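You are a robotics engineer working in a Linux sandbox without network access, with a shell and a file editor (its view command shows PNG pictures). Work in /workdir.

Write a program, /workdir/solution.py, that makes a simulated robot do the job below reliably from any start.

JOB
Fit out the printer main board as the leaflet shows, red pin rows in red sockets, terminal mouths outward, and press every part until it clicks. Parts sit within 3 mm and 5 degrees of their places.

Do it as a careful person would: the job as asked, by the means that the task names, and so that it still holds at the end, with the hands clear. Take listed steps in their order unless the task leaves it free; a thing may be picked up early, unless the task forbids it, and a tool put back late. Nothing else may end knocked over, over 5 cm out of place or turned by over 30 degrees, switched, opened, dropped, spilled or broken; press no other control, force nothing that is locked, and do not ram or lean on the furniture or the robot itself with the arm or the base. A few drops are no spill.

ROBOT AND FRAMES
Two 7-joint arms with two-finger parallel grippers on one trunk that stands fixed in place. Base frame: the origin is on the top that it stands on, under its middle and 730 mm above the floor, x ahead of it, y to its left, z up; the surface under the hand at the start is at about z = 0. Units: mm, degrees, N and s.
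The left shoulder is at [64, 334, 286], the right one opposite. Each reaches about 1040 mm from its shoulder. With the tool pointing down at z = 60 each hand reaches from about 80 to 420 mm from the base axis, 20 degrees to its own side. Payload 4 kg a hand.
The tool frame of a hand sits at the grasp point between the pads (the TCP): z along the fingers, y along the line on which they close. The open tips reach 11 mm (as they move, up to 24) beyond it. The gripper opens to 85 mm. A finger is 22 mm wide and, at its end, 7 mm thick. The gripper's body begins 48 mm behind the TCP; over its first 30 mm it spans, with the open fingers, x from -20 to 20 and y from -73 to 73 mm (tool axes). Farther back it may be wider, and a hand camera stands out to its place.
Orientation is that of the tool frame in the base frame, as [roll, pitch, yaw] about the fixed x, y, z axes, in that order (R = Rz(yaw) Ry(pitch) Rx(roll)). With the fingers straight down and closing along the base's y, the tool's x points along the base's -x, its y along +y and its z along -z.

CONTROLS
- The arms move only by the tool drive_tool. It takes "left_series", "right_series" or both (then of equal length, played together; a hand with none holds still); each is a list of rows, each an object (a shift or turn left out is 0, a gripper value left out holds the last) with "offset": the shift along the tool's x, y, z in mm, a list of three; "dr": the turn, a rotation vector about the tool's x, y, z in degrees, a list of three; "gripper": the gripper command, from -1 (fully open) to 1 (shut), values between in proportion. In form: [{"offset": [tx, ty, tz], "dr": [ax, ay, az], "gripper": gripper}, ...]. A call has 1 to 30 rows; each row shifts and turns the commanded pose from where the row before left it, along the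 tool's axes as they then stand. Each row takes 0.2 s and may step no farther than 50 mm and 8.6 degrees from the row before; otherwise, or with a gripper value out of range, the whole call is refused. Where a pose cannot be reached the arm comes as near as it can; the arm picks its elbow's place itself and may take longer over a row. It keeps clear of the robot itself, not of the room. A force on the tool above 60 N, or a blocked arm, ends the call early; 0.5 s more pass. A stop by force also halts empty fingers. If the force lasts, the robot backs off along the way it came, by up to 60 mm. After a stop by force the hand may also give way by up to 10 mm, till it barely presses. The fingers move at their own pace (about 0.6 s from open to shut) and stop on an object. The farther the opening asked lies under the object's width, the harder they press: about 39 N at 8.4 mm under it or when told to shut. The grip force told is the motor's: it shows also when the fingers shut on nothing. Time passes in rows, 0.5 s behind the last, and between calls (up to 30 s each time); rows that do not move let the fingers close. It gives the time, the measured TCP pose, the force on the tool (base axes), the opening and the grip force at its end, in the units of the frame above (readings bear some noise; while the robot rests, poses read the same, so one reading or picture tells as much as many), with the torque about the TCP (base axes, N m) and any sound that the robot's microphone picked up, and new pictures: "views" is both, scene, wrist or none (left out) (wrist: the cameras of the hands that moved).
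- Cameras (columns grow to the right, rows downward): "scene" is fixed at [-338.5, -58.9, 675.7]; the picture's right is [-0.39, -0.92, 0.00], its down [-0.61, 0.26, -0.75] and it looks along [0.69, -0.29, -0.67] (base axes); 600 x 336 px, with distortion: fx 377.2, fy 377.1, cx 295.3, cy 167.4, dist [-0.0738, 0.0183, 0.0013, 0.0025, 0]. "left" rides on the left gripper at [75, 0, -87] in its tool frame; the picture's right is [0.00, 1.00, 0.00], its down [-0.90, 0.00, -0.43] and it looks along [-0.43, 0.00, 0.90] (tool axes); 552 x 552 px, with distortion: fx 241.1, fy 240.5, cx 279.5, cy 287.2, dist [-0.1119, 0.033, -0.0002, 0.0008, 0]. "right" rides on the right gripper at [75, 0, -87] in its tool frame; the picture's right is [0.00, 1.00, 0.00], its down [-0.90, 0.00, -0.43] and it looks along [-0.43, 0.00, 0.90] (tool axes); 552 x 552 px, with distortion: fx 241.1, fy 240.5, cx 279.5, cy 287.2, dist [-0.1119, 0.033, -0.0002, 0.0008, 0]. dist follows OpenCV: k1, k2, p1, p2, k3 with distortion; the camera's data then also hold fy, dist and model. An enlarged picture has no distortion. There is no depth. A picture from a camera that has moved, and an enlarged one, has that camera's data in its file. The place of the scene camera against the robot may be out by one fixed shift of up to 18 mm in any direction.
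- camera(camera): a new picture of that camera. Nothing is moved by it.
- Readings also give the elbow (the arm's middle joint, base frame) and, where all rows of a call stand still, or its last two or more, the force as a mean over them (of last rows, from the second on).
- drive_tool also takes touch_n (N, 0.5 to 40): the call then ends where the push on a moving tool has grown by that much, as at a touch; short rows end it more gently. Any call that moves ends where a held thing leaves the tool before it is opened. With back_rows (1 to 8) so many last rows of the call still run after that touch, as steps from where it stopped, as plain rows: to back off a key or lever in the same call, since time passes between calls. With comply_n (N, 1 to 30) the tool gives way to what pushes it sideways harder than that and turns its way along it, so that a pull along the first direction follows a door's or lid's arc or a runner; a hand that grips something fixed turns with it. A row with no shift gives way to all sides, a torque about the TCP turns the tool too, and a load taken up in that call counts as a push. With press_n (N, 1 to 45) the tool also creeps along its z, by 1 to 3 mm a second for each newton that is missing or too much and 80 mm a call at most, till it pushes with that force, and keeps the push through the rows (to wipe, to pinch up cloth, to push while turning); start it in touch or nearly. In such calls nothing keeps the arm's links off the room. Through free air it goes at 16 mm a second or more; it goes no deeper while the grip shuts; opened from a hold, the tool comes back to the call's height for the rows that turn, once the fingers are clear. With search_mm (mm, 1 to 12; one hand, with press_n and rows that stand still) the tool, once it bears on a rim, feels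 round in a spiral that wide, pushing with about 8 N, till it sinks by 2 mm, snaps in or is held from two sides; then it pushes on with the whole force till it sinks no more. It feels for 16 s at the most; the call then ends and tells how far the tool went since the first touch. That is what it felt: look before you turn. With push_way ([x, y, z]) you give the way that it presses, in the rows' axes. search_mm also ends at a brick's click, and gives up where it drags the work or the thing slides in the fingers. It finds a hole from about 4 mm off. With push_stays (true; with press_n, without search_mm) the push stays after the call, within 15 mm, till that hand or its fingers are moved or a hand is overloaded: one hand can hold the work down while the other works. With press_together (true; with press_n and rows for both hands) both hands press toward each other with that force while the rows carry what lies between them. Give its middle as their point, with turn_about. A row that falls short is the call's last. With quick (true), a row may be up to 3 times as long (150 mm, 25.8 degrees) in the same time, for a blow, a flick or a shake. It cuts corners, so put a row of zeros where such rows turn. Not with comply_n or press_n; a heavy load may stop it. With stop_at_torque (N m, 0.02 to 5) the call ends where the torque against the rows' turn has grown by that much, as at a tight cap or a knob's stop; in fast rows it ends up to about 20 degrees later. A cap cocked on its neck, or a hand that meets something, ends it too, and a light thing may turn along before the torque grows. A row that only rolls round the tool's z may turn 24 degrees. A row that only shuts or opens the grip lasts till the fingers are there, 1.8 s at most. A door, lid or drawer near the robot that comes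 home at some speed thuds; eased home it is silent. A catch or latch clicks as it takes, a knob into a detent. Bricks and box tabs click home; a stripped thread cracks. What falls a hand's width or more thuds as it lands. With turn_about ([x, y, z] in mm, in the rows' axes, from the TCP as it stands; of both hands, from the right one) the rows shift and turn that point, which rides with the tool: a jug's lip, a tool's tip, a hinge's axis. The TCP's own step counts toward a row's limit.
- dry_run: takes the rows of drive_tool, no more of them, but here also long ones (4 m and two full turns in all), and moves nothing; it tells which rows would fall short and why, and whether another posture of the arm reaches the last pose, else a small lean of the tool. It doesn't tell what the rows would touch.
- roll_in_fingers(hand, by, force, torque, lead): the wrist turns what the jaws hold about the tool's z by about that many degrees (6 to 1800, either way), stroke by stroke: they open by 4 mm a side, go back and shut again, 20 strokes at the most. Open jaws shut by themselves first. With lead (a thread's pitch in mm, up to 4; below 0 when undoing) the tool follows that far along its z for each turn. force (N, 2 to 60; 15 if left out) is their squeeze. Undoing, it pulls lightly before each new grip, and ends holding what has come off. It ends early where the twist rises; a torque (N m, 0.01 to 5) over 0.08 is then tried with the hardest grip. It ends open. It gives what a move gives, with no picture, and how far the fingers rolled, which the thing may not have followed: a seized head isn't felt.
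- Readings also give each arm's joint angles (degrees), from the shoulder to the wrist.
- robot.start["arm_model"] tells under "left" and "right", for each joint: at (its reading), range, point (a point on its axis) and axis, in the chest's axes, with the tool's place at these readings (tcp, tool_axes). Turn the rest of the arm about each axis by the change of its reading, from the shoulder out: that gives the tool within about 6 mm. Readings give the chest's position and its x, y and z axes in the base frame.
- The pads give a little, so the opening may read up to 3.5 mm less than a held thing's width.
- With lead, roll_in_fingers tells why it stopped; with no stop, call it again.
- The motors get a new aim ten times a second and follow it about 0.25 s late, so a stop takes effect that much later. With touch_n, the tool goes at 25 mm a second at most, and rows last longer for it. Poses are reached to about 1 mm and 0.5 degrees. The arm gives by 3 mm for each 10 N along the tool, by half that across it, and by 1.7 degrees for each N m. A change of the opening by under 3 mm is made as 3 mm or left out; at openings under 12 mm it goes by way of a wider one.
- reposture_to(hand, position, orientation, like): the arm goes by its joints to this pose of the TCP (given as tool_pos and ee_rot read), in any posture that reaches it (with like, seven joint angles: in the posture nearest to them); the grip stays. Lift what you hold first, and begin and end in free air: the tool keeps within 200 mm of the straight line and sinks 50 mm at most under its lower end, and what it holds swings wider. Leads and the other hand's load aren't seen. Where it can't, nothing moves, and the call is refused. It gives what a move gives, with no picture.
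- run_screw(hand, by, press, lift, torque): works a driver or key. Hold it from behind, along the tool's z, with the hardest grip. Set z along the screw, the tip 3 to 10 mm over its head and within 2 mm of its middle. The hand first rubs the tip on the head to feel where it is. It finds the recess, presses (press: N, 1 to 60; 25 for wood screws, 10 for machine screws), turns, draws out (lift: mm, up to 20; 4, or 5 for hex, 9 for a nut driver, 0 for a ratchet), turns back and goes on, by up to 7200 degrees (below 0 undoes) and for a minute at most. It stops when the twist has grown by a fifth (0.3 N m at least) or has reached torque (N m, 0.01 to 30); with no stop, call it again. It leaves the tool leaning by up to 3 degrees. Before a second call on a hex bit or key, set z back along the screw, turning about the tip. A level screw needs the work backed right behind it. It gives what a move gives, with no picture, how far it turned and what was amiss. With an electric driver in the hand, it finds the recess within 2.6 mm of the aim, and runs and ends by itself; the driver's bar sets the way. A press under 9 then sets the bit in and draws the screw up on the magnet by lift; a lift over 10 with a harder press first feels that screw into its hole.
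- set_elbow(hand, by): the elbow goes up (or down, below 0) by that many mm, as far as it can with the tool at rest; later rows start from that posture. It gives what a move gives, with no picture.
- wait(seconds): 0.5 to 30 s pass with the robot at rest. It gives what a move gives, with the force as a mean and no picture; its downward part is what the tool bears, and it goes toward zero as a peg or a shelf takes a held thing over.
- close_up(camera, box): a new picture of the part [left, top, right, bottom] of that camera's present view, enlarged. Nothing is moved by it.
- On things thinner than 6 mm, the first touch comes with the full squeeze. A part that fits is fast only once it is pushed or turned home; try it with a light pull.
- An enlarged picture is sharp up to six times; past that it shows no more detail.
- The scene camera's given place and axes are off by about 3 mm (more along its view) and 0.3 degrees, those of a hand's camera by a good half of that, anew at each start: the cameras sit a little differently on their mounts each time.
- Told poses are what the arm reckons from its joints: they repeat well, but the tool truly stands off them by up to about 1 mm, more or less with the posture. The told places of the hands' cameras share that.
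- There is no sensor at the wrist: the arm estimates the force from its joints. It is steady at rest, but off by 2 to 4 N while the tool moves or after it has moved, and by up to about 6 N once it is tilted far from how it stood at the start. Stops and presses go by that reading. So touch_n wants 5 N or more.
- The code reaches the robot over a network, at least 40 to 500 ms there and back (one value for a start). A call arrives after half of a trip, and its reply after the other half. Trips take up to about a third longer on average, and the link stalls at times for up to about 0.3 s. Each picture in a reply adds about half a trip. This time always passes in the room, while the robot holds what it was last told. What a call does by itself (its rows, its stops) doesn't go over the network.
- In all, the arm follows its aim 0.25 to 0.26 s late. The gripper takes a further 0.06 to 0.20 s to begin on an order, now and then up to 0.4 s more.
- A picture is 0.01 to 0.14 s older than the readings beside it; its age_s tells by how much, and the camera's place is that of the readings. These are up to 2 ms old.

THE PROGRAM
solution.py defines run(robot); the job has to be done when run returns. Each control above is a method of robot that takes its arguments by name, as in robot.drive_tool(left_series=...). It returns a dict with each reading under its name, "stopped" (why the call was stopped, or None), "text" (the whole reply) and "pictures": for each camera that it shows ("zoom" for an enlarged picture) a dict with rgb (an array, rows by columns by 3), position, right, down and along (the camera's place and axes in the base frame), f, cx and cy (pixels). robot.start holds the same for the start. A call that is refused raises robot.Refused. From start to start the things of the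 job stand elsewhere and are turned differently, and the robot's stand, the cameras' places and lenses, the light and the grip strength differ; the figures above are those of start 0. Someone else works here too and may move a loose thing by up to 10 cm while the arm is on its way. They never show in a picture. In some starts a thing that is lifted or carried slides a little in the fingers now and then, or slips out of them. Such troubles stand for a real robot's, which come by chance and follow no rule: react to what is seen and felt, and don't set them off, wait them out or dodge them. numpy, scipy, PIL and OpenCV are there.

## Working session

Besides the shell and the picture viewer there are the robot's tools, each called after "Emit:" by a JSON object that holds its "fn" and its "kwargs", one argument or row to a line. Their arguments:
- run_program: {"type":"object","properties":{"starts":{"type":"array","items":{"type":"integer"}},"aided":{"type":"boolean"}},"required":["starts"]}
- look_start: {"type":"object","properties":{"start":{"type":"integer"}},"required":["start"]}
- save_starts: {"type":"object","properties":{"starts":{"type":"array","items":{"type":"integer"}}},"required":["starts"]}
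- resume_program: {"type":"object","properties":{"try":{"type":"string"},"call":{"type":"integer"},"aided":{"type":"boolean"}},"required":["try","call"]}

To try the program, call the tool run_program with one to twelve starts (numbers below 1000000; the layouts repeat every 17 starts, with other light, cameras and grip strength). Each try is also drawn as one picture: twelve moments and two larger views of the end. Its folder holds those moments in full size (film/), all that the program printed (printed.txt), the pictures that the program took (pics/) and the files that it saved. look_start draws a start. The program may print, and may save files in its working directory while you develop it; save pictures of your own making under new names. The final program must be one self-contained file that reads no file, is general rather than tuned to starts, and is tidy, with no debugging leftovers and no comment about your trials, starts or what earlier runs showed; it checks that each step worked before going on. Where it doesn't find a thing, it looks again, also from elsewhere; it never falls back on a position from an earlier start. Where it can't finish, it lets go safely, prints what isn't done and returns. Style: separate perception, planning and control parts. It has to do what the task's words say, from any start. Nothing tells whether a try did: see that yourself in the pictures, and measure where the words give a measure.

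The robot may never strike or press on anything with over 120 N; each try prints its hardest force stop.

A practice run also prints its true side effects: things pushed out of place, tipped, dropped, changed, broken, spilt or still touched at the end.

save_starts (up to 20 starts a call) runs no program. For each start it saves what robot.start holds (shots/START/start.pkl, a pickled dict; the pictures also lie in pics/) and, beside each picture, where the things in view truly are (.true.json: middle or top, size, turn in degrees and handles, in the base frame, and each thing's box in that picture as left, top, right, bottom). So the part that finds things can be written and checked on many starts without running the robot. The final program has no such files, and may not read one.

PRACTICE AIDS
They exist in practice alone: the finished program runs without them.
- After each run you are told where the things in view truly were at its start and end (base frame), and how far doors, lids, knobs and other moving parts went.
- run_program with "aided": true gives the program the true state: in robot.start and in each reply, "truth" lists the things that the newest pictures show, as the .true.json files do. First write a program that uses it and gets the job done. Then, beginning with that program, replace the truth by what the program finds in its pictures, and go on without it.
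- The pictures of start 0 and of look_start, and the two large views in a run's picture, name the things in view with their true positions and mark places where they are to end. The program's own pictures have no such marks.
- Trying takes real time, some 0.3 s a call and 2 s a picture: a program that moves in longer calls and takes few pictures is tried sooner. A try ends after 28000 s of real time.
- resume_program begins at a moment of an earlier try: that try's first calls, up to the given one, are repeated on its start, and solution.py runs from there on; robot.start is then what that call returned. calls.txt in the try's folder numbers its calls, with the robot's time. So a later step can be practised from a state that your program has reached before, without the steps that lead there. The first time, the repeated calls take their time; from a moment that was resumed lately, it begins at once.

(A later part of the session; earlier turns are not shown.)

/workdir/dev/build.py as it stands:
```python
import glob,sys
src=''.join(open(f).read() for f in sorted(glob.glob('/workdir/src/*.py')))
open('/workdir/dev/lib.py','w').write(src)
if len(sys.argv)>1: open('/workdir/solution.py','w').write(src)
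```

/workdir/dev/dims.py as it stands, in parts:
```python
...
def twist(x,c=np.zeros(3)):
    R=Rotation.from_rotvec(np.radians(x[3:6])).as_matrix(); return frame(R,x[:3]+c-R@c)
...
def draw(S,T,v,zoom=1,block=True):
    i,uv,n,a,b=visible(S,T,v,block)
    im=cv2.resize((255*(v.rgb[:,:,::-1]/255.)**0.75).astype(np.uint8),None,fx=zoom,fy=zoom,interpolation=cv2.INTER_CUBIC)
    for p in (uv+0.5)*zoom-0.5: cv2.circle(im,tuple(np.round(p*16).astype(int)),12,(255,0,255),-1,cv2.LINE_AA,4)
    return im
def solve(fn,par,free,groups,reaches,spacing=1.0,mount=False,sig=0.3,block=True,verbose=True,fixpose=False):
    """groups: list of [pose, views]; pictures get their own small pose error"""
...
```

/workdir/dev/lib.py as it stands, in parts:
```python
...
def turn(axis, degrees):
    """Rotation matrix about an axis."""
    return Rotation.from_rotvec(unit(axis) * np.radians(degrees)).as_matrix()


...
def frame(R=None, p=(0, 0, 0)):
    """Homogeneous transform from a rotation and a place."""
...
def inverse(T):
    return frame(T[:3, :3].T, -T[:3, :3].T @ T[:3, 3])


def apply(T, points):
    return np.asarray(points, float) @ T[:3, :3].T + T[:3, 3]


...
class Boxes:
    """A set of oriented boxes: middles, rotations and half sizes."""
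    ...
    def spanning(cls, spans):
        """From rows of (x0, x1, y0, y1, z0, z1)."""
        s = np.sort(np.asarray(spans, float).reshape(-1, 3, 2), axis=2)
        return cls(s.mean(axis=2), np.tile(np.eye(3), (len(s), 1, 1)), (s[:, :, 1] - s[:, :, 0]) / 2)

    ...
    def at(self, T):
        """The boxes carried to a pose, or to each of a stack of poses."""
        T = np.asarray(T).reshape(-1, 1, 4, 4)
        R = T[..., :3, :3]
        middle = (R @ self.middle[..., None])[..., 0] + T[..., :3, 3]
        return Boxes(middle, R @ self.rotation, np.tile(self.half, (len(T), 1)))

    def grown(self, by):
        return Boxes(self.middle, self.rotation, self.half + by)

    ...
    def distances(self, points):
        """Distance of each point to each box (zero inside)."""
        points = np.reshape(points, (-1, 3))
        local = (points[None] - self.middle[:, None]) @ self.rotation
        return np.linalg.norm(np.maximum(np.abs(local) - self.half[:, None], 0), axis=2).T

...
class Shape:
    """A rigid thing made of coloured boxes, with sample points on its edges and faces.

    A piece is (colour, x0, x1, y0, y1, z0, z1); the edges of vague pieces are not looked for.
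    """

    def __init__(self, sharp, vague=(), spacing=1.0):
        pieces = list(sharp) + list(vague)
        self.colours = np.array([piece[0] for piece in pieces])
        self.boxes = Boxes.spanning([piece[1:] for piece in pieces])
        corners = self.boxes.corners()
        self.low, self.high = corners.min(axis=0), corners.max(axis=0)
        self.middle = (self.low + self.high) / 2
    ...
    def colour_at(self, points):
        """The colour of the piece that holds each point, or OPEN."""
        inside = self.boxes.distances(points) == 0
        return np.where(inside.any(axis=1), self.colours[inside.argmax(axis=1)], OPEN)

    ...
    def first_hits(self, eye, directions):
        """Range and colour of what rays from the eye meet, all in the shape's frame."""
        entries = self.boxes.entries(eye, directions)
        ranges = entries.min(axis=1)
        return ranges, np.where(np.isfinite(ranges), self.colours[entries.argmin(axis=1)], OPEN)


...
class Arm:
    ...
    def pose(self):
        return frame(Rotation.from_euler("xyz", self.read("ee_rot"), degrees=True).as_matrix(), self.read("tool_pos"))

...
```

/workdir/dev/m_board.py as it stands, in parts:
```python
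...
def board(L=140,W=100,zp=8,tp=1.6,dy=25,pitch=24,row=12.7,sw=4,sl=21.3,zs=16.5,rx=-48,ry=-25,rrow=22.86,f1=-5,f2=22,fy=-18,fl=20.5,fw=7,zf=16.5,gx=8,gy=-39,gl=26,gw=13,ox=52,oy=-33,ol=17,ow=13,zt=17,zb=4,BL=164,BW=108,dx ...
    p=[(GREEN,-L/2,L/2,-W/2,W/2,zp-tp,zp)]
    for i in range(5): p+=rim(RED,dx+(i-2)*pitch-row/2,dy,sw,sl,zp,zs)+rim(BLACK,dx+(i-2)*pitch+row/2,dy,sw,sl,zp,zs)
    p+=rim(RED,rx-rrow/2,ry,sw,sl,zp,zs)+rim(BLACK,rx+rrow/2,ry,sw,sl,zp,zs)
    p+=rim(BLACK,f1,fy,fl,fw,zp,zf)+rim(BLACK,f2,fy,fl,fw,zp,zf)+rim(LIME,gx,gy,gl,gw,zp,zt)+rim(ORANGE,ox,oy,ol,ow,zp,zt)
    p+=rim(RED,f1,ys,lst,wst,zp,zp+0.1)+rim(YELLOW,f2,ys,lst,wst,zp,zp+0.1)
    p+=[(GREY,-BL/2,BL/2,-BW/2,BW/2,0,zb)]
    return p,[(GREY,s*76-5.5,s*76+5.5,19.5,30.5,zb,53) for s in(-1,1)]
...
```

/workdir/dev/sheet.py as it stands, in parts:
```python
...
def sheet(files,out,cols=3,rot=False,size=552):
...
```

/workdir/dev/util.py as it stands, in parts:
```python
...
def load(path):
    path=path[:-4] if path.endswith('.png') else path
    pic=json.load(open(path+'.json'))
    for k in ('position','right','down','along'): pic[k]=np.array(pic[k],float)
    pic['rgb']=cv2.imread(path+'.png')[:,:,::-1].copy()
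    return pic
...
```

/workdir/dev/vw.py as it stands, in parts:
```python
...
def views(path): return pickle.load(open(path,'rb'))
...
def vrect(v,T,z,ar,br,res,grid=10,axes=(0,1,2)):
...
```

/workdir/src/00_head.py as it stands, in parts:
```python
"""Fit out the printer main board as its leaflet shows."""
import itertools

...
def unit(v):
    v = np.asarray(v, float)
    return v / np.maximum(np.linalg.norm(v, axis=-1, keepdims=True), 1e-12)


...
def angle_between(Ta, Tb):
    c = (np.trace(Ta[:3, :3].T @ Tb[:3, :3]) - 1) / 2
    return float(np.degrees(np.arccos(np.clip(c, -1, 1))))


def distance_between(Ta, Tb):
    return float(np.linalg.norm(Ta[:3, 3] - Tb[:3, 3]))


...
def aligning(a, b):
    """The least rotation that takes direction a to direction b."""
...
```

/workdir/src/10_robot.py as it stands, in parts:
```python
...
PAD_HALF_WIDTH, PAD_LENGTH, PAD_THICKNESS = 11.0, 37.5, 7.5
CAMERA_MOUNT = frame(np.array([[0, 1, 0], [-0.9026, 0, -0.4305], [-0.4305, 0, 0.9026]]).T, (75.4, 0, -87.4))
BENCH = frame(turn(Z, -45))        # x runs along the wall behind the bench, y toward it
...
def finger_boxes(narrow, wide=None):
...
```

View /workdir/v/a.png

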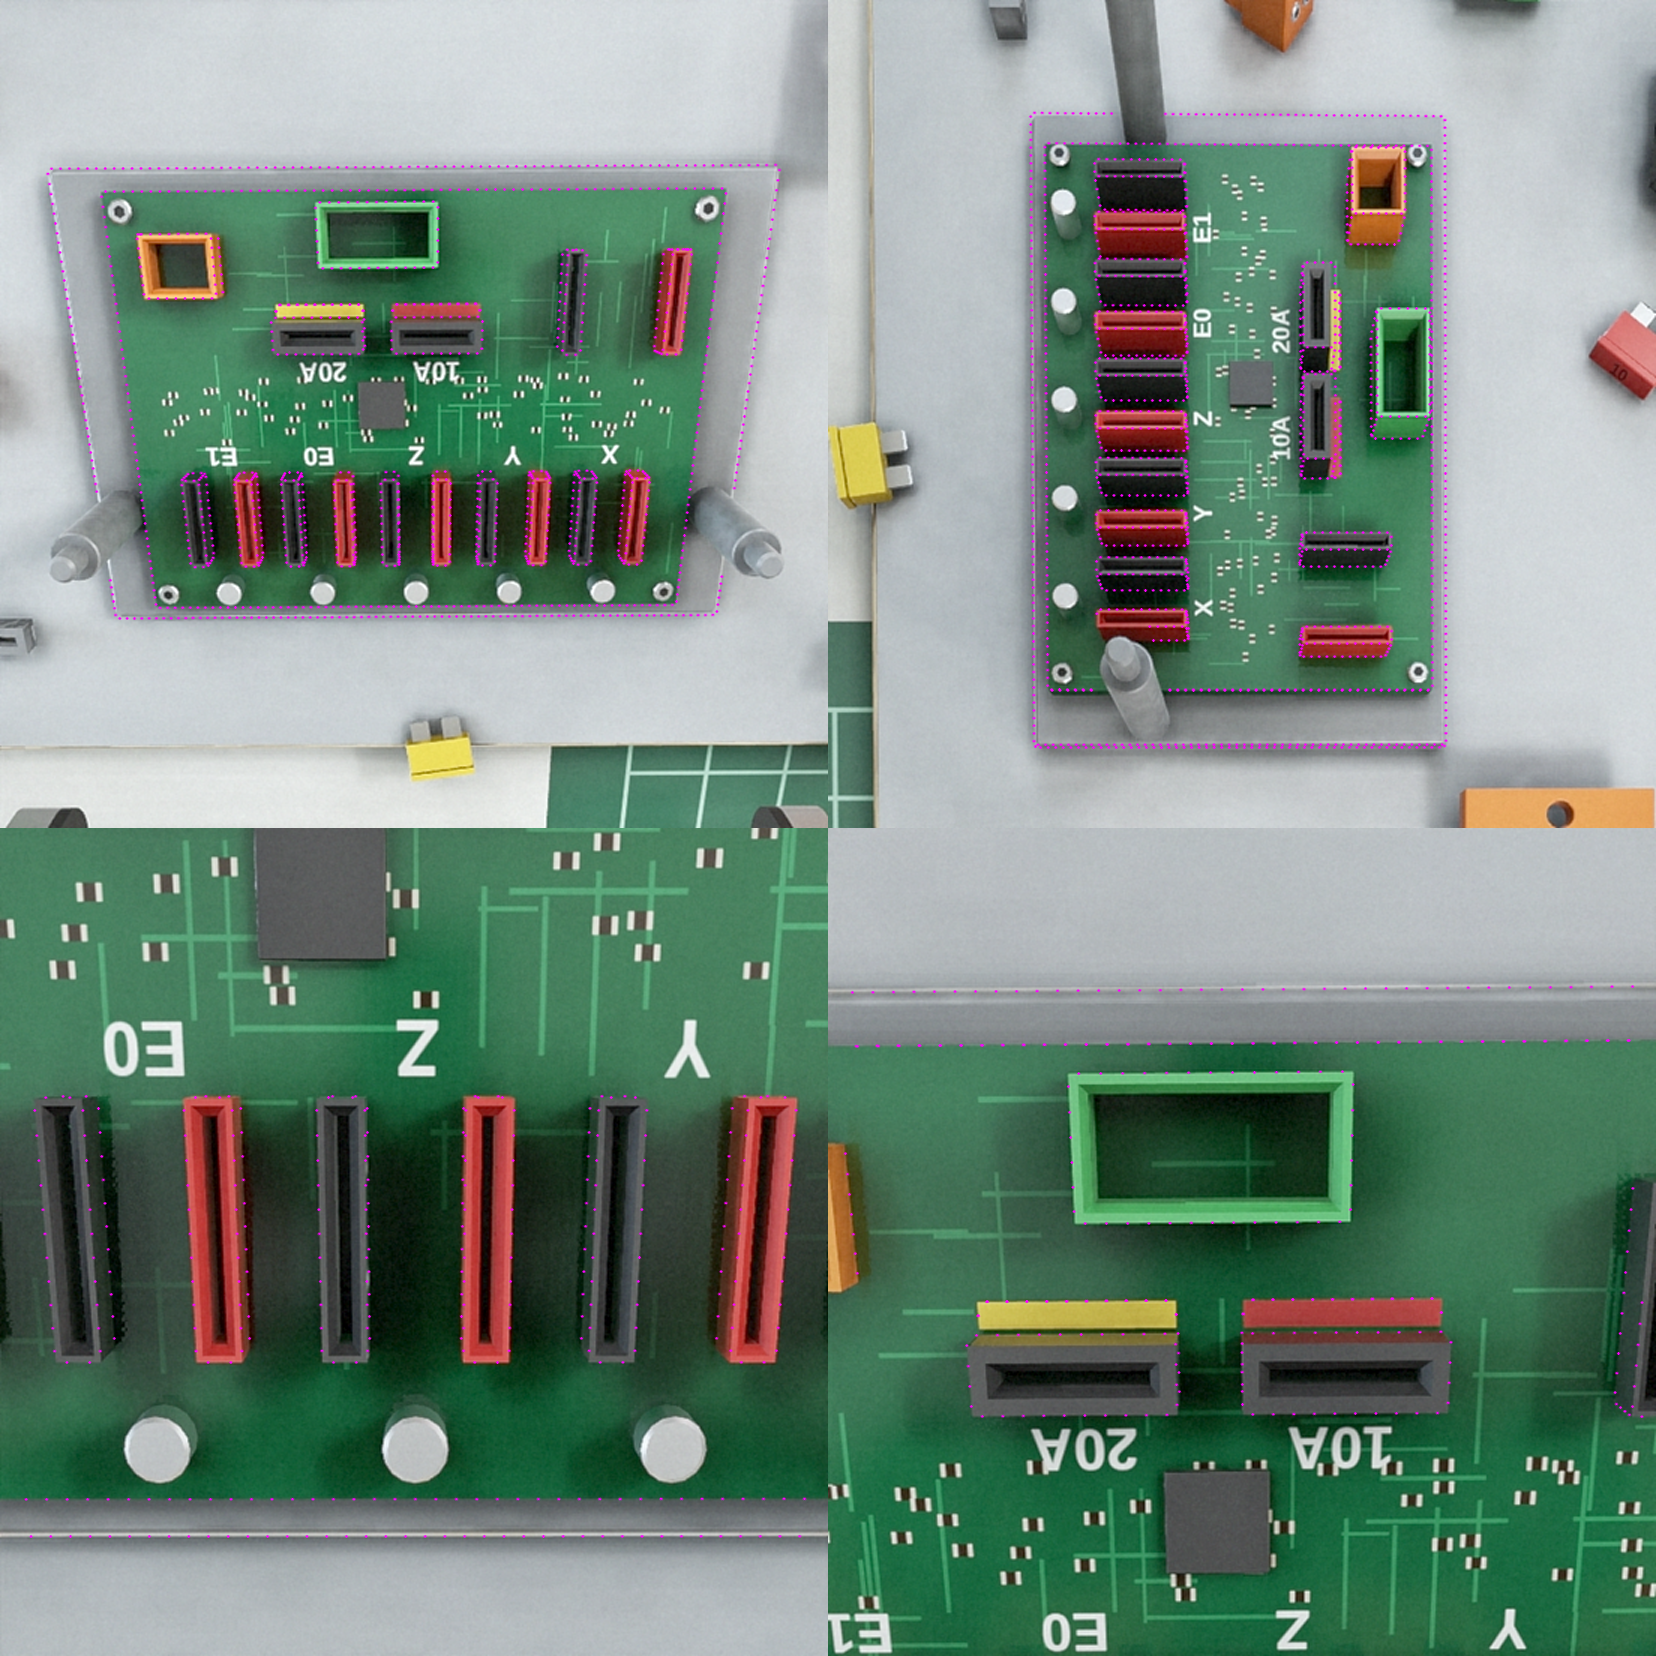

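```bash
cd /workdir; cat > dev/m_board2.py <<'E'
from m_board import *
V=views('runs/009_start0/views.pkl'); B=[v for t,h,v in V if t.startswith('board')]
par,T,E=pickle.load(open('dev/board.pkl','rb'))
par.update(L=138,W=98,pitch=24,row=12.7,rrow=22.86,dy=24,dx=0,rx=-47,ry=-26,f1=-5,f2=22,gx=8,gy=-40,ox=52,oy=-34,zp=10,tp=4,zs=18.5,zf=18,zt=18,zb=6,fy=-19,fw=6.8,ys=-24.5,wst=2.4)
T=frame(turn(Z,-45),(263.1,-247.9,13.2))
for v in B: v.pose=v.pose@twist(E)
par,(T,),E2,N,S=solve(board,par,[],[[T,B]],[.7,.5],2.0,True)
par,(T,),E3,N,S=solve(board,par,'tp sw sl zs fy fl fw zf gl gw ol ow zt zb ys lst wst BL BW'.split(),[[T,B]],[.7,.5,.4],2.0,True)
print(E+E3)
print(N)
def o(i,x,y): return (B[i],(x-552*(i%3),y-552*(i//3)))
def show(n,*a):
    P,r=tri([o(*k) for k in a]); print(n,apply(inverse(T),P),r)
show('post L top',(1,1066,376),(2,1310,509),(4,938,710),(5,1299,988))
show('post R top',(0,346,511),(1,594,378),(4,895,1031))
show('cap 1',(0,412,126),(1,953,394),(2,1266,404),(3,115,728),(4,980,716),(5,1262,950))
ims=[vrect(B[7],T,18.5,(-12,12),(11,37),0.05,1),vrect(B[9],T,18,(-18,6),(-32,-6),0.05,1),vrect(B[9],T,18,(-7,17),(-52,-26),0.05,1)]
ims2=[vrect(B[5],T,-76,(13,37),(32,58),0.05,1,(1,2,0)),vrect(B[4],T,-76,(13,37),(32,58),0.05,1,(1,2,0)),vrect(B[3],T,-0.0+49,(-84,-60),(-5,21),0.05,1,(0,2,1))]
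cv2.imwrite('v/a.png',np.vstack([np.hstack(ims),np.hstack(ims2)]))
pickle.dump((par,T,E+E3),open('dev/board2.pkl','wb'))
E
python3 dev/m_board2.py
```

```text
med px [0.26, 0.32, 0.26, 0.32, 0.27, 0.23, 0.25, 0.35, 0.49, 0.53]
mount [-0.08 -0.27  1.03  0.03  0.02  0.01] sd [0.27 0.32 0.49 0.06 0.08 0.11]
pose [ 263.09 -247.89   12.72] [  0.1    0.02 -45.  ]
tp=4.12(0.21) sw=4.09(0.02) sl=21.68(0.05) zs=18.43(0.10) fy=-19.02(0.03) fl=20.48(0.08) fw=6.78(0.05) zf=17.96(0.20) gl=26.24(0.09) gw=12.92(0.05) ol=16.01(0.13) ow=12.96(0.12) zt=17.95(0.20) zb=5.60(0.18) ys=-24.28(0.03) lst=20.19(0.10) wst=2.67(0.03) BL=163.24(0.20) BW=107.46(0.07)
med px [0.25, 0.24, 0.29, 0.29, 0.33, 0.24, 0.2, 0.12, 0.17, 0.1]
mount [ 0.03 -0.55  1.17 -0.03 -0.01  0.  ] sd [0.27 0.32 0.5  0.06 0.08 0.11]
pose [ 263.09 -247.85   12.71] [  0.23   0.07 -45.  ]
[-0.22  0.61 -0.82 -0.    0.06  0.06]
[[ 0.12 -0.02  0.03 -0.    0.02 -0.02]
 [-0.11  0.13 -0.04 -0.03 -0.01 -0.02]
 [ 0.16 -0.08  0.08 -0.01  0.03  0.03]
 [ 0.01 -0.   -0.04  0.02  0.02  0.01]
 [ 0.03  0.16 -0.02 -0.02  0.    0.02]
 [-0.05  0.02 -0.02  0.04 -0.02 -0.01]
 [-0.12 -0.03 -0.04  0.   -0.03 -0.02]
 [ 0.16  0.07  0.07 -0.03  0.02  0.01]
 [-0.07 -0.14 -0.08  0.03 -0.03 -0.  ]
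 [-0.13 -0.12  0.1  -0.01 -0.   -0.  ]]
post L top [-75.38  24.05  51.08] [[-2.2, -0.2], [0.2, 2.0], [-0.2, -1.7], [-0.5, -1.1]]
post R top [75.57 24.29 50.38] [[-0.3, 0.3], [0.3, 0.5], [-0.2, -0.2]]
cap 1 [-48.08  43.05  16.12] [[-0.3, 0.2], [0.8, 0.1], [0.0, -0.2], [-0.1, -0.5], [-0.6, -0.2], [-0.4, -0.8]]
```

View /workdir/v/a.png

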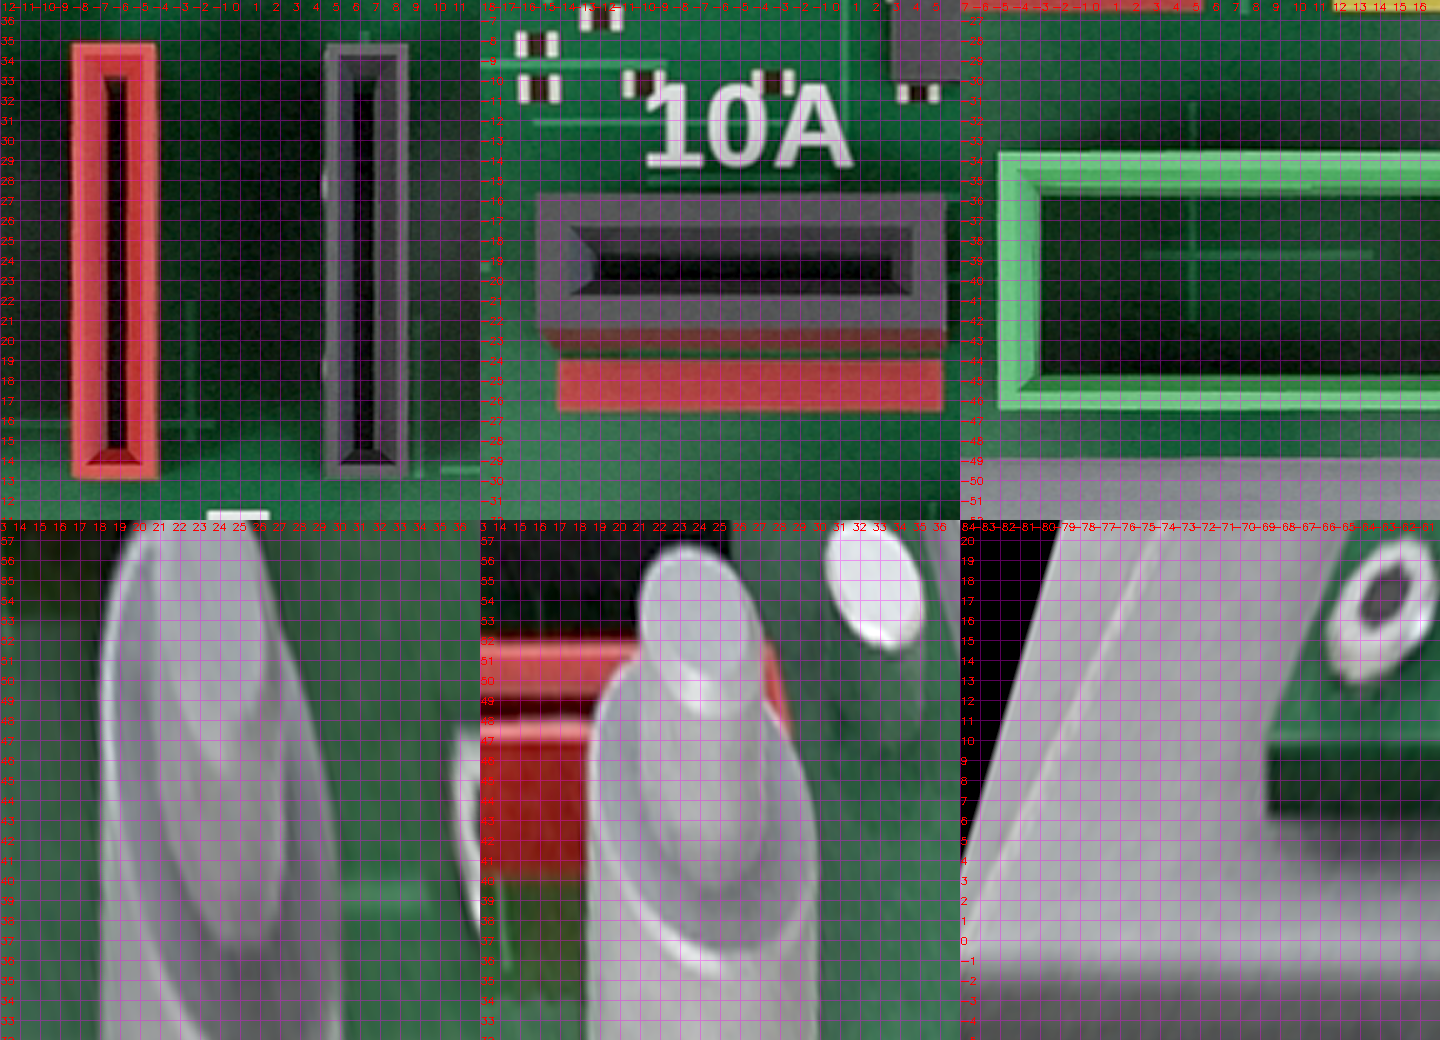

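```bash
cd /workdir; cat > src/02_colours.py <<'E'
E
rm src/02_colours.py
cat > src/07_shape.py <<'E'
OPEN = -1
RED, ORANGE, YELLOW, GOLD, LIME, GREEN, BLUE, NAVY, BLACK, GREY, WHITE = range(11)


def spread_directions(count):
    """Directions spread evenly over the sphere."""
    z = 1 - (2 * np.arange(count) + 1) / count
    around = np.arange(count) * np.pi * (3 - np.sqrt(5))
    return np.stack([np.sqrt(1 - z ** 2) * np.cos(around), np.sqrt(1 - z ** 2) * np.sin(around), z], axis=1)


DIRECTIONS = spread_directions(150)


class Shape:
    """A rigid thing made of coloured boxes, with sample points on its edges and faces.

    A piece is (colour, x0, x1, y0, y1, z0, z1); the edges of vague pieces are not looked for.
    """

    def __init__(self, sharp, vague=(), spacing=1.0):
        pieces = list(sharp) + list(vague)
        self.colours = np.array([piece[0] for piece in pieces])
        self.boxes = Boxes.spanning([piece[1:] for piece in pieces])
        corners = self.boxes.corners()
        self.low, self.high = corners.min(axis=0), corners.max(axis=0)
        self.middle = (self.low + self.high) / 2
        self.radius = float(np.linalg.norm(corners - self.middle, axis=1).max())
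        self.sample_edges(len(sharp), spacing)

    def colour_at(self, points):
        """The colour of the piece that holds each point, or OPEN."""
        inside = self.boxes.distances(points) == 0
        return np.where(inside.any(axis=1), self.colours[inside.argmax(axis=1)], OPEN)

    def first_hits(self, eye, directions):
        """Range and colour of what rays from the eye meet, all in the shape's frame."""
        entries = self.boxes.entries(eye, directions)
        ranges = entries.min(axis=1)
        return ranges, np.where(np.isfinite(ranges), self.colours[entries.argmin(axis=1)], OPEN)

    def sample_edges(self, count, spacing):
        rows = []
        for box, axis, b, c in itertools.product(range(count), range(3), (-1, 1), (-1, 1)):
            n = int(round(2 * self.boxes.half[box, axis] / spacing))
            rows += [(box, axis, *np.roll([(2 * i + 1) / n - 1, b, c], axis)) for i in range(n)]
        rows = np.array(rows)
        box, axis = rows[:, 0].astype(int), rows[:, 1].astype(int)
        points = self.boxes.middle[box] + rows[:, 2:] * self.boxes.half[box]
        around = np.stack([b * np.eye(3)[(axis + 1) % 3] + c * np.eye(3)[(axis + 2) % 3]
                           for b, c in ((1, 1), (1, -1), (-1, -1), (-1, 1))], axis=1)
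        seen = self.colour_at(points[:, None] + 0.004 * around).reshape(-1, 4)
        free = seen == OPEN
        one_colour = np.where(free, 99, seen).min(axis=1) == seen.max(axis=1)
        real = free.any(axis=1) & ~((free.sum(axis=1) == 2) & one_colour)
        self.edge_points, self.edge_ways = points[real], np.eye(3)[axis[real]]
        self.edge_probes = (points + 0.03 * unit((around * free[..., None]).sum(axis=1)))[real]
        self.edge_source = rows[real]

    @functools.cached_property
    def skin(self):
        """Points spread over the surface: places, area vectors, colours, and from where each shows."""
        random, count = np.random.default_rng(1), 520
        half = self.boxes.half
        areas = np.repeat(4 * half.prod(axis=1, keepdims=True) / half, 2, axis=1).ravel()
        face = np.searchsorted(np.cumsum(areas), (np.arange(count) + 0.5) * areas.sum() / count)
        box, normals = face // 6, np.eye(3)[face % 6 // 2] * (face % 2 * 2 - 1)[:, None]
        steps = (np.arange(count)[:, None] * [0.8191725, 0.6710436, 0.5497005] + random.uniform(size=3)) % 1 * 2 - 1
        points = self.boxes.middle[box] + np.where(normals != 0, normals, steps) * half[box]
        bare = self.colour_at(points + 0.01 * normals) == OPEN
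        points, normals, colours = points[bare], normals[bare], self.colours[box[bare]]
        shows = []
        for eye in self.middle + DIRECTIONS * 12 * self.radius:
            sight = points + 0.02 * normals - eye
            hidden = self.first_hits(eye, unit(sight))[0] < np.linalg.norm(sight, axis=1)
            shows.append(~hidden | (np.sum(sight * normals, axis=1) > 0))
        return points, normals * areas.sum() / count, colours, np.array(shows)


E
sed -i 's/^import itertools/import functools\nimport itertools/' src/00_head.py
sed -i 's/(75.4, 0, -87.4))/(75, 0, -87.4))/' src/10_robot.py
cat > src/20_view.py <<'E'
# ======================================================================
# Perception: pictures and colours
# ======================================================================

# colour: hue, its spread, least saturation, least brightness
HUES = {RED: (0, 11, 0.40, 0.08), ORANGE: (24, 10, 0.42, 0.15), YELLOW: (53, 9, 0.42, 0.20),
        GOLD: (42, 14, 0.35, 0.08), LIME: (131, 12, 0.30, 0.22), GREEN: (145, 22, 0.25, 0.04),
        BLUE: (217, 14, 0.55, 0.08), NAVY: (225, 16, 0.38, 0.08)}


def ramp(value, middle, width):
    return np.clip((value - middle) / width + 0.5, 0, 1)


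class View:
    """A picture without distortion, with the pose of the camera that took it."""

    def __init__(self, rgb, f, cx, cy, told, mount_error, opening):
        self.rgb, self.f, self.centre = rgb, float(f), np.array([cx, cy], float)
        self.told, self.opening = told, opening
        self.tool = told @ inverse(CAMERA_MOUNT)
        self.fingers = finger_boxes(opening).grown(0.4).at(self.tool)
        self.correct(mount_error)

    def correct(self, mount_error):
        self.pose = self.told @ mount_error
        self.eye = self.pose[:3, 3]

    def local(self, points):
        return (np.asarray(points, float) - self.eye) @ self.pose[:3, :3]

    def project(self, points):
        p = self.local(points)
        return self.centre + self.f * p[..., :2] / np.maximum(p[..., 2:], 1e-3)

    def rays(self, pixels):
        xy = (np.asarray(pixels, float) - self.centre) / self.f
        return unit(np.concatenate([xy, np.ones(xy.shape[:-1] + (1,))], axis=-1) @ self.pose[:3, :3].T)

    def on_level(self, pixels, z):
        """Where the pixels' rays meet the level z."""
        rays = self.rays(pixels)
        return self.eye + rays * ((z - self.eye[2]) / np.minimum(rays[..., 2:], -1e-3))

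    def inside(self, pixels, border=0):
        rows, columns = self.rgb.shape[:2]
        u, v = pixels[..., 0], pixels[..., 1]
        return (u >= border) & (v >= border) & (u <= columns - 1 - border) & (v <= rows - 1 - border)

    def scale(self, point):
        """Pixels to the millimetre at a point."""
        return self.f / self.local(point)[..., 2]

    def covered(self, boxes):
        """Mask of the pixels that boxes in front of the camera cover."""
        mask = np.zeros(self.rgb.shape[:2], np.uint8)
        for corners in boxes.corners().reshape(-1, 8, 3):
            if self.local(corners)[:, 2].min() > 5:
                outline = np.clip(self.project(corners), -8000, 8000).astype(np.int32)
                cv2.fillConvexPoly(mask, cv2.convexHull(outline), 1)
        return mask > 0

    def smooth(self):
        return cv2.GaussianBlur(self.rgb.astype(np.float32) / 255, (0, 0), 0.7)


def likeness(rgb, colour):
    """From 0 to 1, how much each pixel looks like a colour."""
    hsv = cv2.cvtColor(np.ascontiguousarray(rgb, np.float32).reshape(-1, 1, 3), cv2.COLOR_RGB2HSV)
    hue, saturation, value = np.moveaxis(hsv.reshape(np.shape(rgb)), -1, 0)
    if colour in HUES:
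        middle, spread, pale, dark = HUES[colour]
        off = np.abs((hue - middle + 180) % 360 - 180)
        return ramp(-off, -spread, 6) * ramp(saturation, pale, 0.16) * ramp(value, dark, dark)
    if colour == BLACK:
        return ramp(-value, -0.42, 0.16) * ramp(-saturation * value, -0.09, 0.06)
    return ramp(-saturation, -0.24, 0.12) * ramp(value, 0.3 if colour == GREY else 0.42, 0.2)


def camera_pose(picture):
    axes = np.stack([picture["right"], picture["down"], picture["along"]], axis=1)
    return frame(Rotation.from_matrix(axes).as_matrix(), picture["position"])


E
cat > src/25_fit.py <<'E'
# ======================================================================
# Perception: the pose of a known shape
# ======================================================================

ORIENTATIONS = np.array([aligning(Z, way) @ turn(Z, spin)
                         for way in spread_directions(130) for spin in range(0, 360, 18)])


def nudged(T, step, about):
    """The pose T, shifted by step[:3] and turned by the rotation vector step[3:] about a point."""
    R = Rotation.from_rotvec(step[3:]).as_matrix()
    return frame(R, step[:3] + about - R @ about) @ T


class Evidence:
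    """For each pixel of a view near a place, how much it speaks for each colour of a shape."""

    def __init__(self, view, shape, place, ignored=None):
        self.view, self.shape = view, shape
        self.scale = float(view.scale(place))
        self.grain = max(1.0, self.scale * shape.radius / 50)
        self.corner = view.project(place) - 100 * self.grain
        grid = (self.corner + np.stack(np.meshgrid(np.arange(201), np.arange(201)), -1) * self.grain).astype(np.float32)
        rgb = cv2.remap(cv2.GaussianBlur(view.smooth(), (0, 0), self.grain / 3), grid, None, cv2.INTER_LINEAR)
        hidden = view.covered(view.fingers if ignored is None else ignored)
        known = cv2.remap((~hidden).astype(np.uint8), grid, None, cv2.INTER_NEAREST) > 0
        known[[0, -1]] = known[:, [0, -1]] = False
        self.weights = np.zeros((WHITE + 1, 201, 201), np.float32)
        self.likeness = np.zeros((WHITE + 1, 201, 201), np.float32)
        for colour in set(shape.colours):
            like = likeness(rgb, colour)
            usual = np.clip(like[known].mean() if known.any() else 0, 0.1 if colour in HUES else 0.3, 0.8)
            self.likeness[colour] = np.where(known, like, np.nan)
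            self.weights[colour] = known * (like * np.log(0.9 / usual) + (1 - like) * np.log(0.1 / (1 - usual)))

    def blurred(self, millimetres):
        sigma = millimetres * self.scale / self.grain
        return np.array([cv2.GaussianBlur(w, (0, 0), sigma) if w.any() else w for w in self.weights])

    def scores(self, weights, rotations, places):
        """How well the shape explains the view, for many rotations and places of its middle."""
        points, areas, colours, shows = self.shape.skin
        view = self.view
        R = (view.pose[:3, :3].T @ rotations).astype(np.float32)
        middle = view.local(places).astype(np.float32)
        toward = -(unit(middle)[:, None] @ R)[:, 0].astype(np.float32)
        seen = np.maximum(toward @ areas.T.astype(np.float32), 0) * shows[np.argmax(toward @ DIRECTIONS.T, axis=1)]
        p = R @ (points - self.shape.middle).T.astype(np.float32) + middle[..., None]
        scale = np.float32(view.f) / np.maximum(p[:, 2], 10)
        u, v = (np.clip((p[:, i] * scale + np.float32(view.centre[i] - self.corner[i])) / np.float32(self.grain) + 0.5,
                        0, 200).astype(np.int32) for i in (0, 1))
        return np.sum(weights.ravel()[(colours * 201 + v) * 201 + u] * seen * scale ** 2, axis=1) / self.scale ** 2

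    def verdict(self, T):
        """The exact score of one pose, and the share of its visible surface that has the right colour."""
        cells = np.stack(np.meshgrid(np.arange(201), np.arange(201)), -1).reshape(-1, 2)
        pixels = self.corner + cells * self.grain
        near = np.linalg.norm(pixels - self.view.project(apply(T, self.shape.middle)), axis=1)
        some = near < self.shape.radius * self.scale * 1.1
        cells, rays = cells[some], self.view.rays(pixels[some])
        ranges, colours = self.shape.first_hits(apply(inverse(T), self.view.eye), rays @ T[:3, :3])
        hit = colours != OPEN
        hit[hit] = self.view.fingers.entries(self.view.eye, rays[hit]).min(axis=1) > ranges[hit]
        index = colours[hit], cells[hit, 1], cells[hit, 0]
        like = self.likeness[index]
        like = like[np.isfinite(like)]
        return self.weights[index].sum() * (self.grain / self.scale) ** 2, like.mean() if len(like) > 30 else np.nan


def rough_poses(shape, evidence, place, slack, rotations=ORIENTATIONS, keep=6):
    """A few distinct poses with the shape's middle near a place that explain the views best."""
    random = np.random.default_rng(2)

    def scored(weights, R, p):
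        return np.concatenate([sum(e.scores(w, R[i:i + 600], p[i:i + 600]) for e, w in zip(evidence, weights))
                               for i in range(0, len(R), 600)])

    def distinct(R, p, score, count, degrees):
        kept = []
        for i in np.argsort(-score):
            if len(kept) < count and all(np.sum(R[i] * R[j]) < 1 + 2 * np.cos(np.radians(degrees)) for j in kept):
                kept.append(i)
        return R[kept], p[kept], score[kept]

    size = shape.radius
    R, p = rotations, place(rotations) if callable(place) else np.tile(place, (len(rotations), 1))
    score = scored([e.blurred(size / 10) for e in evidence], R, p)
    for count, apart, blur, rounds in ((48, 17, size / 14, ((slack, 7), (slack / 2, 7), (slack / 3, 5))),
                                       (14, 20, size / 30, ((0.8, 5), (0.5, 4), (0.4, 3), (0.3, 2), (0.2, 1.5)))):
        R, p, score = distinct(R, p, score, count, apart)
        weights, tries, rows = [e.blurred(blur) for e in evidence], 40, np.arange(len(R))
        for step, degrees in rounds:
            shifts = random.normal(0, step, (len(R), tries, 3))
            spins = random.normal(0, np.radians(degrees), (len(R), tries, 3))
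            shifts[:, 0] = spins[:, 0] = 0

            def varied(shifts, spins):
                turned = Rotation.from_rotvec(spins.reshape(-1, 3)).as_matrix().reshape(len(R), -1, 3, 3) @ R[:, None]
                places = p[:, None] + shifts
                return turned, places, scored(weights, turned.reshape(-1, 3, 3), places.reshape(-1, 3)).reshape(len(R), -1)

            order = np.argsort(-varied(shifts, spins)[2], axis=1)
            picks = [[a[rows[:, None], order[:, :n]].mean(axis=1) for n in (1, 3, 8)] for a in (shifts, spins)]
            turned, places, scores = varied(*(np.stack(pick, axis=1) for pick in picks))
            best = scores.argmax(axis=1)
            R, p, score = turned[rows, best], places[rows, best], scores[rows, best]
    R, p, score = distinct(R, p, score, keep, 15)
    return [frame(r, middle - r @ shape.middle) for r, middle in zip(R, p)]


class Outline:
    """The edges of a shape that should show in a view, and where they are found."""

    def __init__(self, shape, T, view, picture, reach, blockers):
        eye = apply(inverse(T), view.eye)
        points = apply(T, shape.edge_points)
        pixels = view.project(points)
        along = (view.project(points + 0.1 * shape.edge_ways @ T[:3, :3].T) - pixels) * 10
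        sight = shape.edge_probes - eye
        distance = np.linalg.norm(sight, axis=1)
        i = np.nonzero(view.inside(pixels, 6) & (np.linalg.norm(along, axis=1) > 0.25 * view.scale(points)))[0]
        i = i[shape.first_hits(eye, unit(sight[i]))[0] > distance[i]]
        if len(blockers):
            i = i[blockers.entries(view.eye, unit(points[i] - view.eye)).min(axis=1) > distance[i] - 0.8]
        self.expected, self.view = len(i), view
        self.points, self.weights = np.zeros((0, 3)), np.zeros(0)
        if not len(i):
            return
        pixels, along = pixels[i], unit(along[i])
        across = along[:, ::-1] * (1, -1)
        sides = [shape.first_hits(eye, view.rays(pixels + way * across) @ T[:3, :3])[1] for way in (-1.5, 1.5)]
        offsets, quality = self.search(picture, pixels, along, across, sides,
                                       max(reach * float(np.median(view.scale(points[i]))), 1.5))
        weights = np.where(sides[0] == sides[1], 0.3, 1.0)
        self.expected = weights.sum()
        found = quality > 0
        self.points, self.across = shape.edge_points[i[found]], across[found]
        self.pixels, self.weights = (pixels + offsets[:, None] * across)[found], (weights * quality)[found]

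    @staticmethod
    def search(picture, pixels, along, across, sides, reach):
        """For each edge point, the offset of the step in colour that fits it best, and how well."""
        steps = np.arange(-np.ceil(reach) - 2.5, np.ceil(reach) + 2.6, 0.5)
        line = pixels[:, None] + steps[:, None] * across[:, None]
        profile = sum(cv2.remap(picture, (line + k * along[:, None]).astype(np.float32), None, cv2.INTER_LINEAR,
                                borderMode=cv2.BORDER_REPLICATE) for k in (-1.5, 0, 1.5)) / 3
        root = np.sqrt(profile + 0.05)
        slope = np.linalg.norm(root[:, 4:] - root[:, :-4], axis=2)[:, 1:-1]
        middle = slope[:, 1:-1]
        quality = (middle >= slope[:, 2:]) * (middle > slope[:, :-2]) * ramp(middle, 0.055, 0.07)
        ends = profile[:, :-8], profile[:, 8:]
        for own, other, here, there in ((*sides, *ends), (*sides[::-1], *ends[::-1])):
            for colour in set(own) - {OPEN}:
                rows = own == colour
                quality[rows] *= 0.1 + 0.9 * likeness(here[rows], colour)
                rows &= (other != colour) & (colour in HUES)
                if rows.any():
                    quality[rows] *= 1 - 0.7 * likeness(there[rows], colour)
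        best = np.argmax(quality * np.sqrt(middle) * np.exp(-(steps[4:-4] / reach) ** 2), axis=1)
        rows = np.arange(len(best))
        a, b, c = (slope[rows, best + k] for k in range(3))
        return steps[4:-4][best] + np.clip(0.25 * (a - c) / np.minimum(a - 2 * b + c, -1e-9), -0.3, 0.3), quality[rows, best]

    def misfit(self, T):
        """The points at a pose, their misses in mm, and the ways in which these grow."""
        view, points = self.view, apply(T, self.points)
        local = view.local(points)
        misses = np.sum((view.project(points) - self.pixels) * self.across, axis=1) * local[:, 2] / view.f
        depthwise = -np.sum(self.across * local[:, :2], axis=1) / local[:, 2]
        return points, misses, np.column_stack([self.across, depthwise]) @ view.pose[:3, :3].T

    def equations(self, T, about, tolerance):
        """Normal equations for a small step of the pose about a point."""
        if len(self.points) < 4:
            return np.zeros((6, 6)), np.zeros(6)
        points, misses, ways = self.misfit(T)
        blur = np.hypot(0.05, 0.4 / np.median(self.view.scale(points)))
        weights = self.weights / (1 + (misses / max(tolerance, blur)) ** 2) ** 2
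        weights *= min(1.0, 20 / weights.sum()) / blur ** 2
        J = np.hstack([ways, np.cross(points - about, ways)])
        return J.T @ (J * weights[:, None]), -J.T @ (misses * weights)

    def support(self, T):
        """The share of the expected edges that is found in place."""
        if len(self.points) < 4:
            return 0.0
        points, misses, _ = self.misfit(T)
        limit = np.hypot(0.2, 1.2 / self.view.scale(points))
        return float(np.sum(self.weights / (1 + (misses / limit) ** 4)) / self.expected)


VIEW_ERROR = 0.25


def refine(shape, T, views, reaches=(1.2, 0.7, 0.4), blockers=Boxes(), prior=None):
    """Fit a pose to the edges in the views; gives it with the share of the edges that agree.

    A prior is a pose with the 6 x 6 weight of a step away from it.
    """
    pictures = [view.smooth() for view in views]
    for reach in reaches:
        outlines = [Outline(shape, T, view, picture, reach, view.fingers + blockers)
                    for view, picture in zip(views, pictures)]
        for tolerance in (reach, reach / 2, reach / 3):
            about = apply(T, shape.middle)
            A, b = np.diag([0.3] * 3 + [0.3 * shape.radius ** 2] * 3), np.zeros(6)
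            for outline in outlines:
                H, g = outline.equations(T, about, tolerance)
                give = H[:, :3] @ np.linalg.inv(H[:3, :3] + np.eye(3) / VIEW_ERROR ** 2)
                A, b = A + H - give @ H[:3], b + g - give @ g[:3]
            if prior is not None:
                back = np.concatenate([apply(prior[0], shape.middle) - about,
                                       Rotation.from_matrix(prior[0][:3, :3] @ T[:3, :3].T).as_rotvec()])
                A, b = A + prior[1], b + prior[1] @ back
            T = nudged(T, np.linalg.solve(A, b), about)
    expected = [outline.expected for outline in outlines]
    return T, float(np.dot([outline.support(T) for outline in outlines], expected) / max(sum(expected), 8))


E
python3 dev/build.py
cat > dev/m_parts.py <<'E'
from m_board import *
def rows(dx,zh=6,zp=8.5,zt=10.1,hw=2.54,hl=20.32,pw=0.64,stub=0.8,dy=0):
    p=[]
    for s,c in((-1,RED),(1,BLACK)):
        x=s*dx
        p+=[(c,x-hw/2,x+hw/2,dy-hl/2,dy+hl/2,zh,zp),(c,x-hw/2,x+hw/2,dy-hl/2,dy+hl/2,zt,zt+0.1)]
        p+=[(GOLD,x-pw/2,x+pw/2,dy+(i-3.5)*2.54-pw/2,dy+(i-3.5)*2.54+pw/2,0,zt+stub) for i in range(8)]
    return p
def driver(zh=6,zp=8.5,zt=10.1,W=15.24,L=20.32,hw=2.54,hl=20.32,pw=.64,stub=.8,sw=9,sl=13,H=22):
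    return rows(6.35,zh,zp,zt,hw,hl,pw,stub)+[(WHITE,-W/2,W/2,-L/2,L/2,zp,zt),(BLUE,-sw/2,sw/2,-sl/2,sl/2,zt,H)],[]
def radio(zh=6,zp=8.5,zt=10.1,W=25.6,L=34,cw=13,cl=17,H=13.1,cy=0,dy=0):
    return rows(11.43,zh,zp,zt,dy=dy)+[(NAVY,-W/2,W/2,-L/2,L/2,zp,zt),(NAVY,-cw/2,cw/2,cy-cl/2,cy+cl/2,zt,H-0.1),(GREY,-cw/2,cw/2,cy-cl/2,cy+cl/2,H-0.1,H)],[]
def terminal(c):
    def f(L=24 if c==LIME else 14,W=13,H=21,pl=22 if c==LIME else 12,pw=8.8,zp=7.5,py=0):
        return [(c,-L/2,L/2,-W/2,W/2,zp,H),(c,-pl/2,pl/2,py-pw/2,py+pw/2,0,zp)],[]
    return f
def fuse(c):
    def f(L=18.4,W=5,H=19,zb=6.5,zc=17,CL=19,CW=6,b0=2,b1=7.2,bt=0.8):
        return [(c,-L/2,L/2,-W/2,W/2,zb,zc),(c,-CL/2,CL/2,-CW/2,CW/2,zc,H),(WHITE,b0,b1,-bt/2,bt/2,0,zb),(WHITE,-b1,-b0,-bt/2,bt/2,0,zb)],[]
    return f
def fan(L=40,H=14,r=6): return [(BLACK,-L/2,L/2,-L/2,L/2,0,H)],[(WHITE,-r,r,-r,r,H-1,H+0.02)]
def bridge(L=164,W=48,zp=4,H=9,P=46,I=42.6):
    return [(ORANGE,-L/2,L/2,-W/2,W/2,0,zp)]+[(ORANGE,s*I/2,s*P/2,-P/2,P/2,zp,H) for s in(-1,1)]+[(ORANGE,-P/2,P/2,s*I/2,s*P/2,zp,H) for s in(-1,1)],[(GREY,-14,14,-14,14,-0.02,zp+0.02)]
import time
def find(S,vs,place,verbose=True):
    t=time.time(); ev=[Evidence(v,S,place) for v in vs]; out=[]
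    R=rough_poses(S,ev,np.array(place,float),2.0); t1=time.time()
    for T0 in R:
        T,s=refine(S,T0,vs); vd=np.array([e.verdict(T) for e in ev]); out.append((vd[:,0].sum(),s,T))
        if verbose: print('  score %.0f like %.2f support %.2f moved %.1f %.1f'%(vd[:,0].sum(),np.nanmean(vd[:,1]),s,distance_between(T,T0),angle_between(T,T0)),apply(T,S.middle),T[:3,2],T[:3,0])
    if verbose: print('time',round(t1-t,1),round(time.time()-t1,1))
    return max(out,key=lambda o:o[0])[2]
def old(n):
    import util; p=util.load('runs/006_start0/pics/%03d_zoom'%n)
    return View(p['rgb'],p['f'],p['cx'],p['cy'],camera_pose(p),np.eye(4),85)
def all_views():
    V=views('runs/009_start0/views.pkl'); E=pickle.load(open('dev/board2.pkl','rb'))[2]
    return lambda *a:[View(v.rgb,v.f,*v.centre,v.told,twist(E) if h=='left' else np.eye(4),v.opening) for t,h,v in V if t in a]
if __name__=='__main__':
    G=all_views(); ims=[]; poses={}
    for tag,fn,place in(('driver_up',driver,(169,15,11)),('driver_down',driver,(35,-202,11)),('radio',radio,(105,-28,19)),('green',terminal(LIME),(303,-386,19)),('fan',fan,(227,-397,15)),('bridge',bridge,(81,-180,26))):
        print(tag); S=Shape(*fn()); vs=G(tag); T=find(S,vs[:2],place); poses[tag]=T; ims+=[draw(S,T,vs[-1])]
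    pickle.dump(poses,open('dev/poses.pkl','wb')); sheet(ims,'v/a.png',3)
E
python3 dev/m_parts.py
```

```text
driver_up
  score 840 like 0.83 support 0.37 moved 0.7 2.5 [168.6   16.4   12.57] [0.01 0.01 1.  ] [ 0.73  0.69 -0.01]
  score -14 like 0.53 support 0.05 moved 5.6 5.5 [167.86  14.65   6.14] [-0.28  0.38  0.88] [ 0.72  0.69 -0.06]
  score 241 like 0.60 support 0.13 moved 1.9 7.1 [168.54  16.33  12.4 ] [0.01 0.01 1.  ] [-0.73 -0.68  0.02]
  score -0 like 0.51 support 0.04 moved 1.4 2.5 [167.73  14.34  11.2 ] [0.01 0.26 0.97] [-0.14  0.96 -0.26]
  score -159 like 0.44 support 0.04 moved 1.3 2.2 [167.92  15.68   9.75] [-0.04  0.03  1.  ] [-0.88  0.47 -0.05]
  score -126 like 0.46 support 0.05 moved 3.1 3.4 [169.44  17.23  12.23] [-0.3  -0.22  0.93] [-0.85  0.5  -0.16]
time 0.4 0.8
driver_down
  score -31 like 0.55 support 0.29 moved 0.7 3.4 [  35.94 -201.2    11.25] [ 0.01  0.01 -1.  ] [-0.25  0.97  0.01]
  score -154 like 0.51 support 0.20 moved 0.8 3.7 [  37.26 -202.39    9.55] [-0.19 -0.02 -0.98] [-0.08  1.   -0.01]
  score -168 like 0.47 support 0.15 moved 2.6 6.5 [  36.55 -203.08    9.36] [ 0.4   0.1  -0.91] [-0.5   0.85 -0.13]
  score -313 like 0.45 support 0.22 moved 1.2 3.8 [  35.92 -203.24    9.2 ] [-0.46  0.01 -0.89] [ 0.2   0.97 -0.1 ]
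  score -560 like 0.32 support 0.08 moved 4.0 1.4 [  37.42 -206.32    6.95] [ 0.32 -0.57 -0.76] [-0.07  0.79 -0.61]
  score -550 like 0.32 support 0.07 moved 2.9 4.4 [  37.72 -205.66    8.69] [ 0.5  -0.59 -0.63] [-0.    0.73 -0.68]
time 0.3 0.7
radio
  score 1860 like 0.84 support 0.60 moved 0.9 1.6 [105.33 -26.78  19.86] [ 0.02 -0.01  1.  ] [ 0.99 -0.15 -0.02]
  score 1032 like 0.72 support 0.27 moved 1.6 2.6 [105.89 -26.88  20.66] [ 0.02 -0.07  1.  ] [-0.99  0.16  0.03]
time 0.3 0.3
green
  score 1568 like 0.95 support 0.13 moved 9.0 10.3 [ 302.58 -385.44   28.3 ] [0.71 0.7  0.11] [-0.3   0.16  0.94]
  score 1579 like 0.95 support 0.11 moved 10.2 9.4 [ 301.92 -384.35   28.66] [-0.75 -0.66  0.08] [ 0.28 -0.21  0.94]
  score 1638 like 0.91 support 0.25 moved 3.5 11.8 [ 302.38 -384.18   18.14] [-0.67  0.74  0.05] [-0.54 -0.52  0.66]
  score 1564 like 0.94 support 0.19 moved 2.5 5.8 [ 302.81 -384.9    22.74] [ 0.71  0.69 -0.13] [-0.2   0.38  0.91]
  score 1672 like 0.92 support 0.17 moved 6.4 8.7 [ 302.53 -384.89   24.18] [-0.39  0.43 -0.82] [-0.73 -0.68 -0.01]
  score 1671 like 0.92 support 0.17 moved 5.7 10.0 [ 302.54 -384.89   24.16] [-0.39  0.42 -0.82] [0.73 0.68 0.01]
time 0.3 0.3
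fan
  score 2937 like 0.93 support 0.48 moved 4.9 1.4 [ 226.79 -394.72   15.82] [-0.31 -0.39  0.87] [0.71 0.51 0.48]
  score 2966 like 0.93 support 0.48 moved 3.0 5.3 [ 227.31 -394.87   14.84] [-0.36 -0.31  0.88] [ 0.61 -0.79 -0.03]
  score 2960 like 0.93 support 0.52 moved 2.4 4.4 [ 227.39 -394.8    14.97] [-0.34 -0.31  0.89] [-0.61  0.79  0.04]
  score 2948 like 0.93 support 0.47 moved 5.2 4.4 [ 227.08 -394.63   16.16] [-0.3  -0.36  0.88] [-0.72 -0.52 -0.46]
  score 2849 like 0.92 support 0.41 moved 0.8 5.7 [ 226.78 -395.36   11.76] [-0.06 -0.4   0.92] [0.77 0.56 0.3 ]
  score 2377 like 0.87 support 0.48 moved 0.9 5.3 [ 226.15 -395.37   13.99] [ 0.45  0.43 -0.78] [-0.62  0.78  0.07]
time 0.3 0.3
bridge
  score 21772 like 0.94 support 0.96 moved 3.5 1.7 [  81.11 -179.54   21.58] [-0.01 -0.   -1.  ] [-0.71  0.71  0.  ]
  score 21752 like 0.94 support 0.89 moved 2.6 14.0 [  81.63 -179.7    21.95] [ 0.06  0.07 -1.  ] [ 0.71 -0.71 -0.01]
  score 21762 like 0.94 support 0.94 moved 2.4 18.0 [  81.11 -179.61   21.77] [-0.02 -0.02 -1.  ] [-0.71  0.71  0.  ]
  score 21778 like 0.94 support 0.96 moved 3.3 15.2 [  81.13 -179.56   21.58] [-0.01 -0.   -1.  ] [ 0.71 -0.71 -0.  ]
  score 21252 like 0.93 support 0.50 moved 4.5 2.6 [  84.07 -181.74   26.05] [0.23 0.09 0.97] [-0.7  0.7  0.1]
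  score 20655 like 0.93 support 0.34 moved 0.8 7.7 [  81.8  -178.31   25.02] [0.19 0.17 0.97] [ 0.72 -0.7  -0.02]
time 0.3 0.4
```

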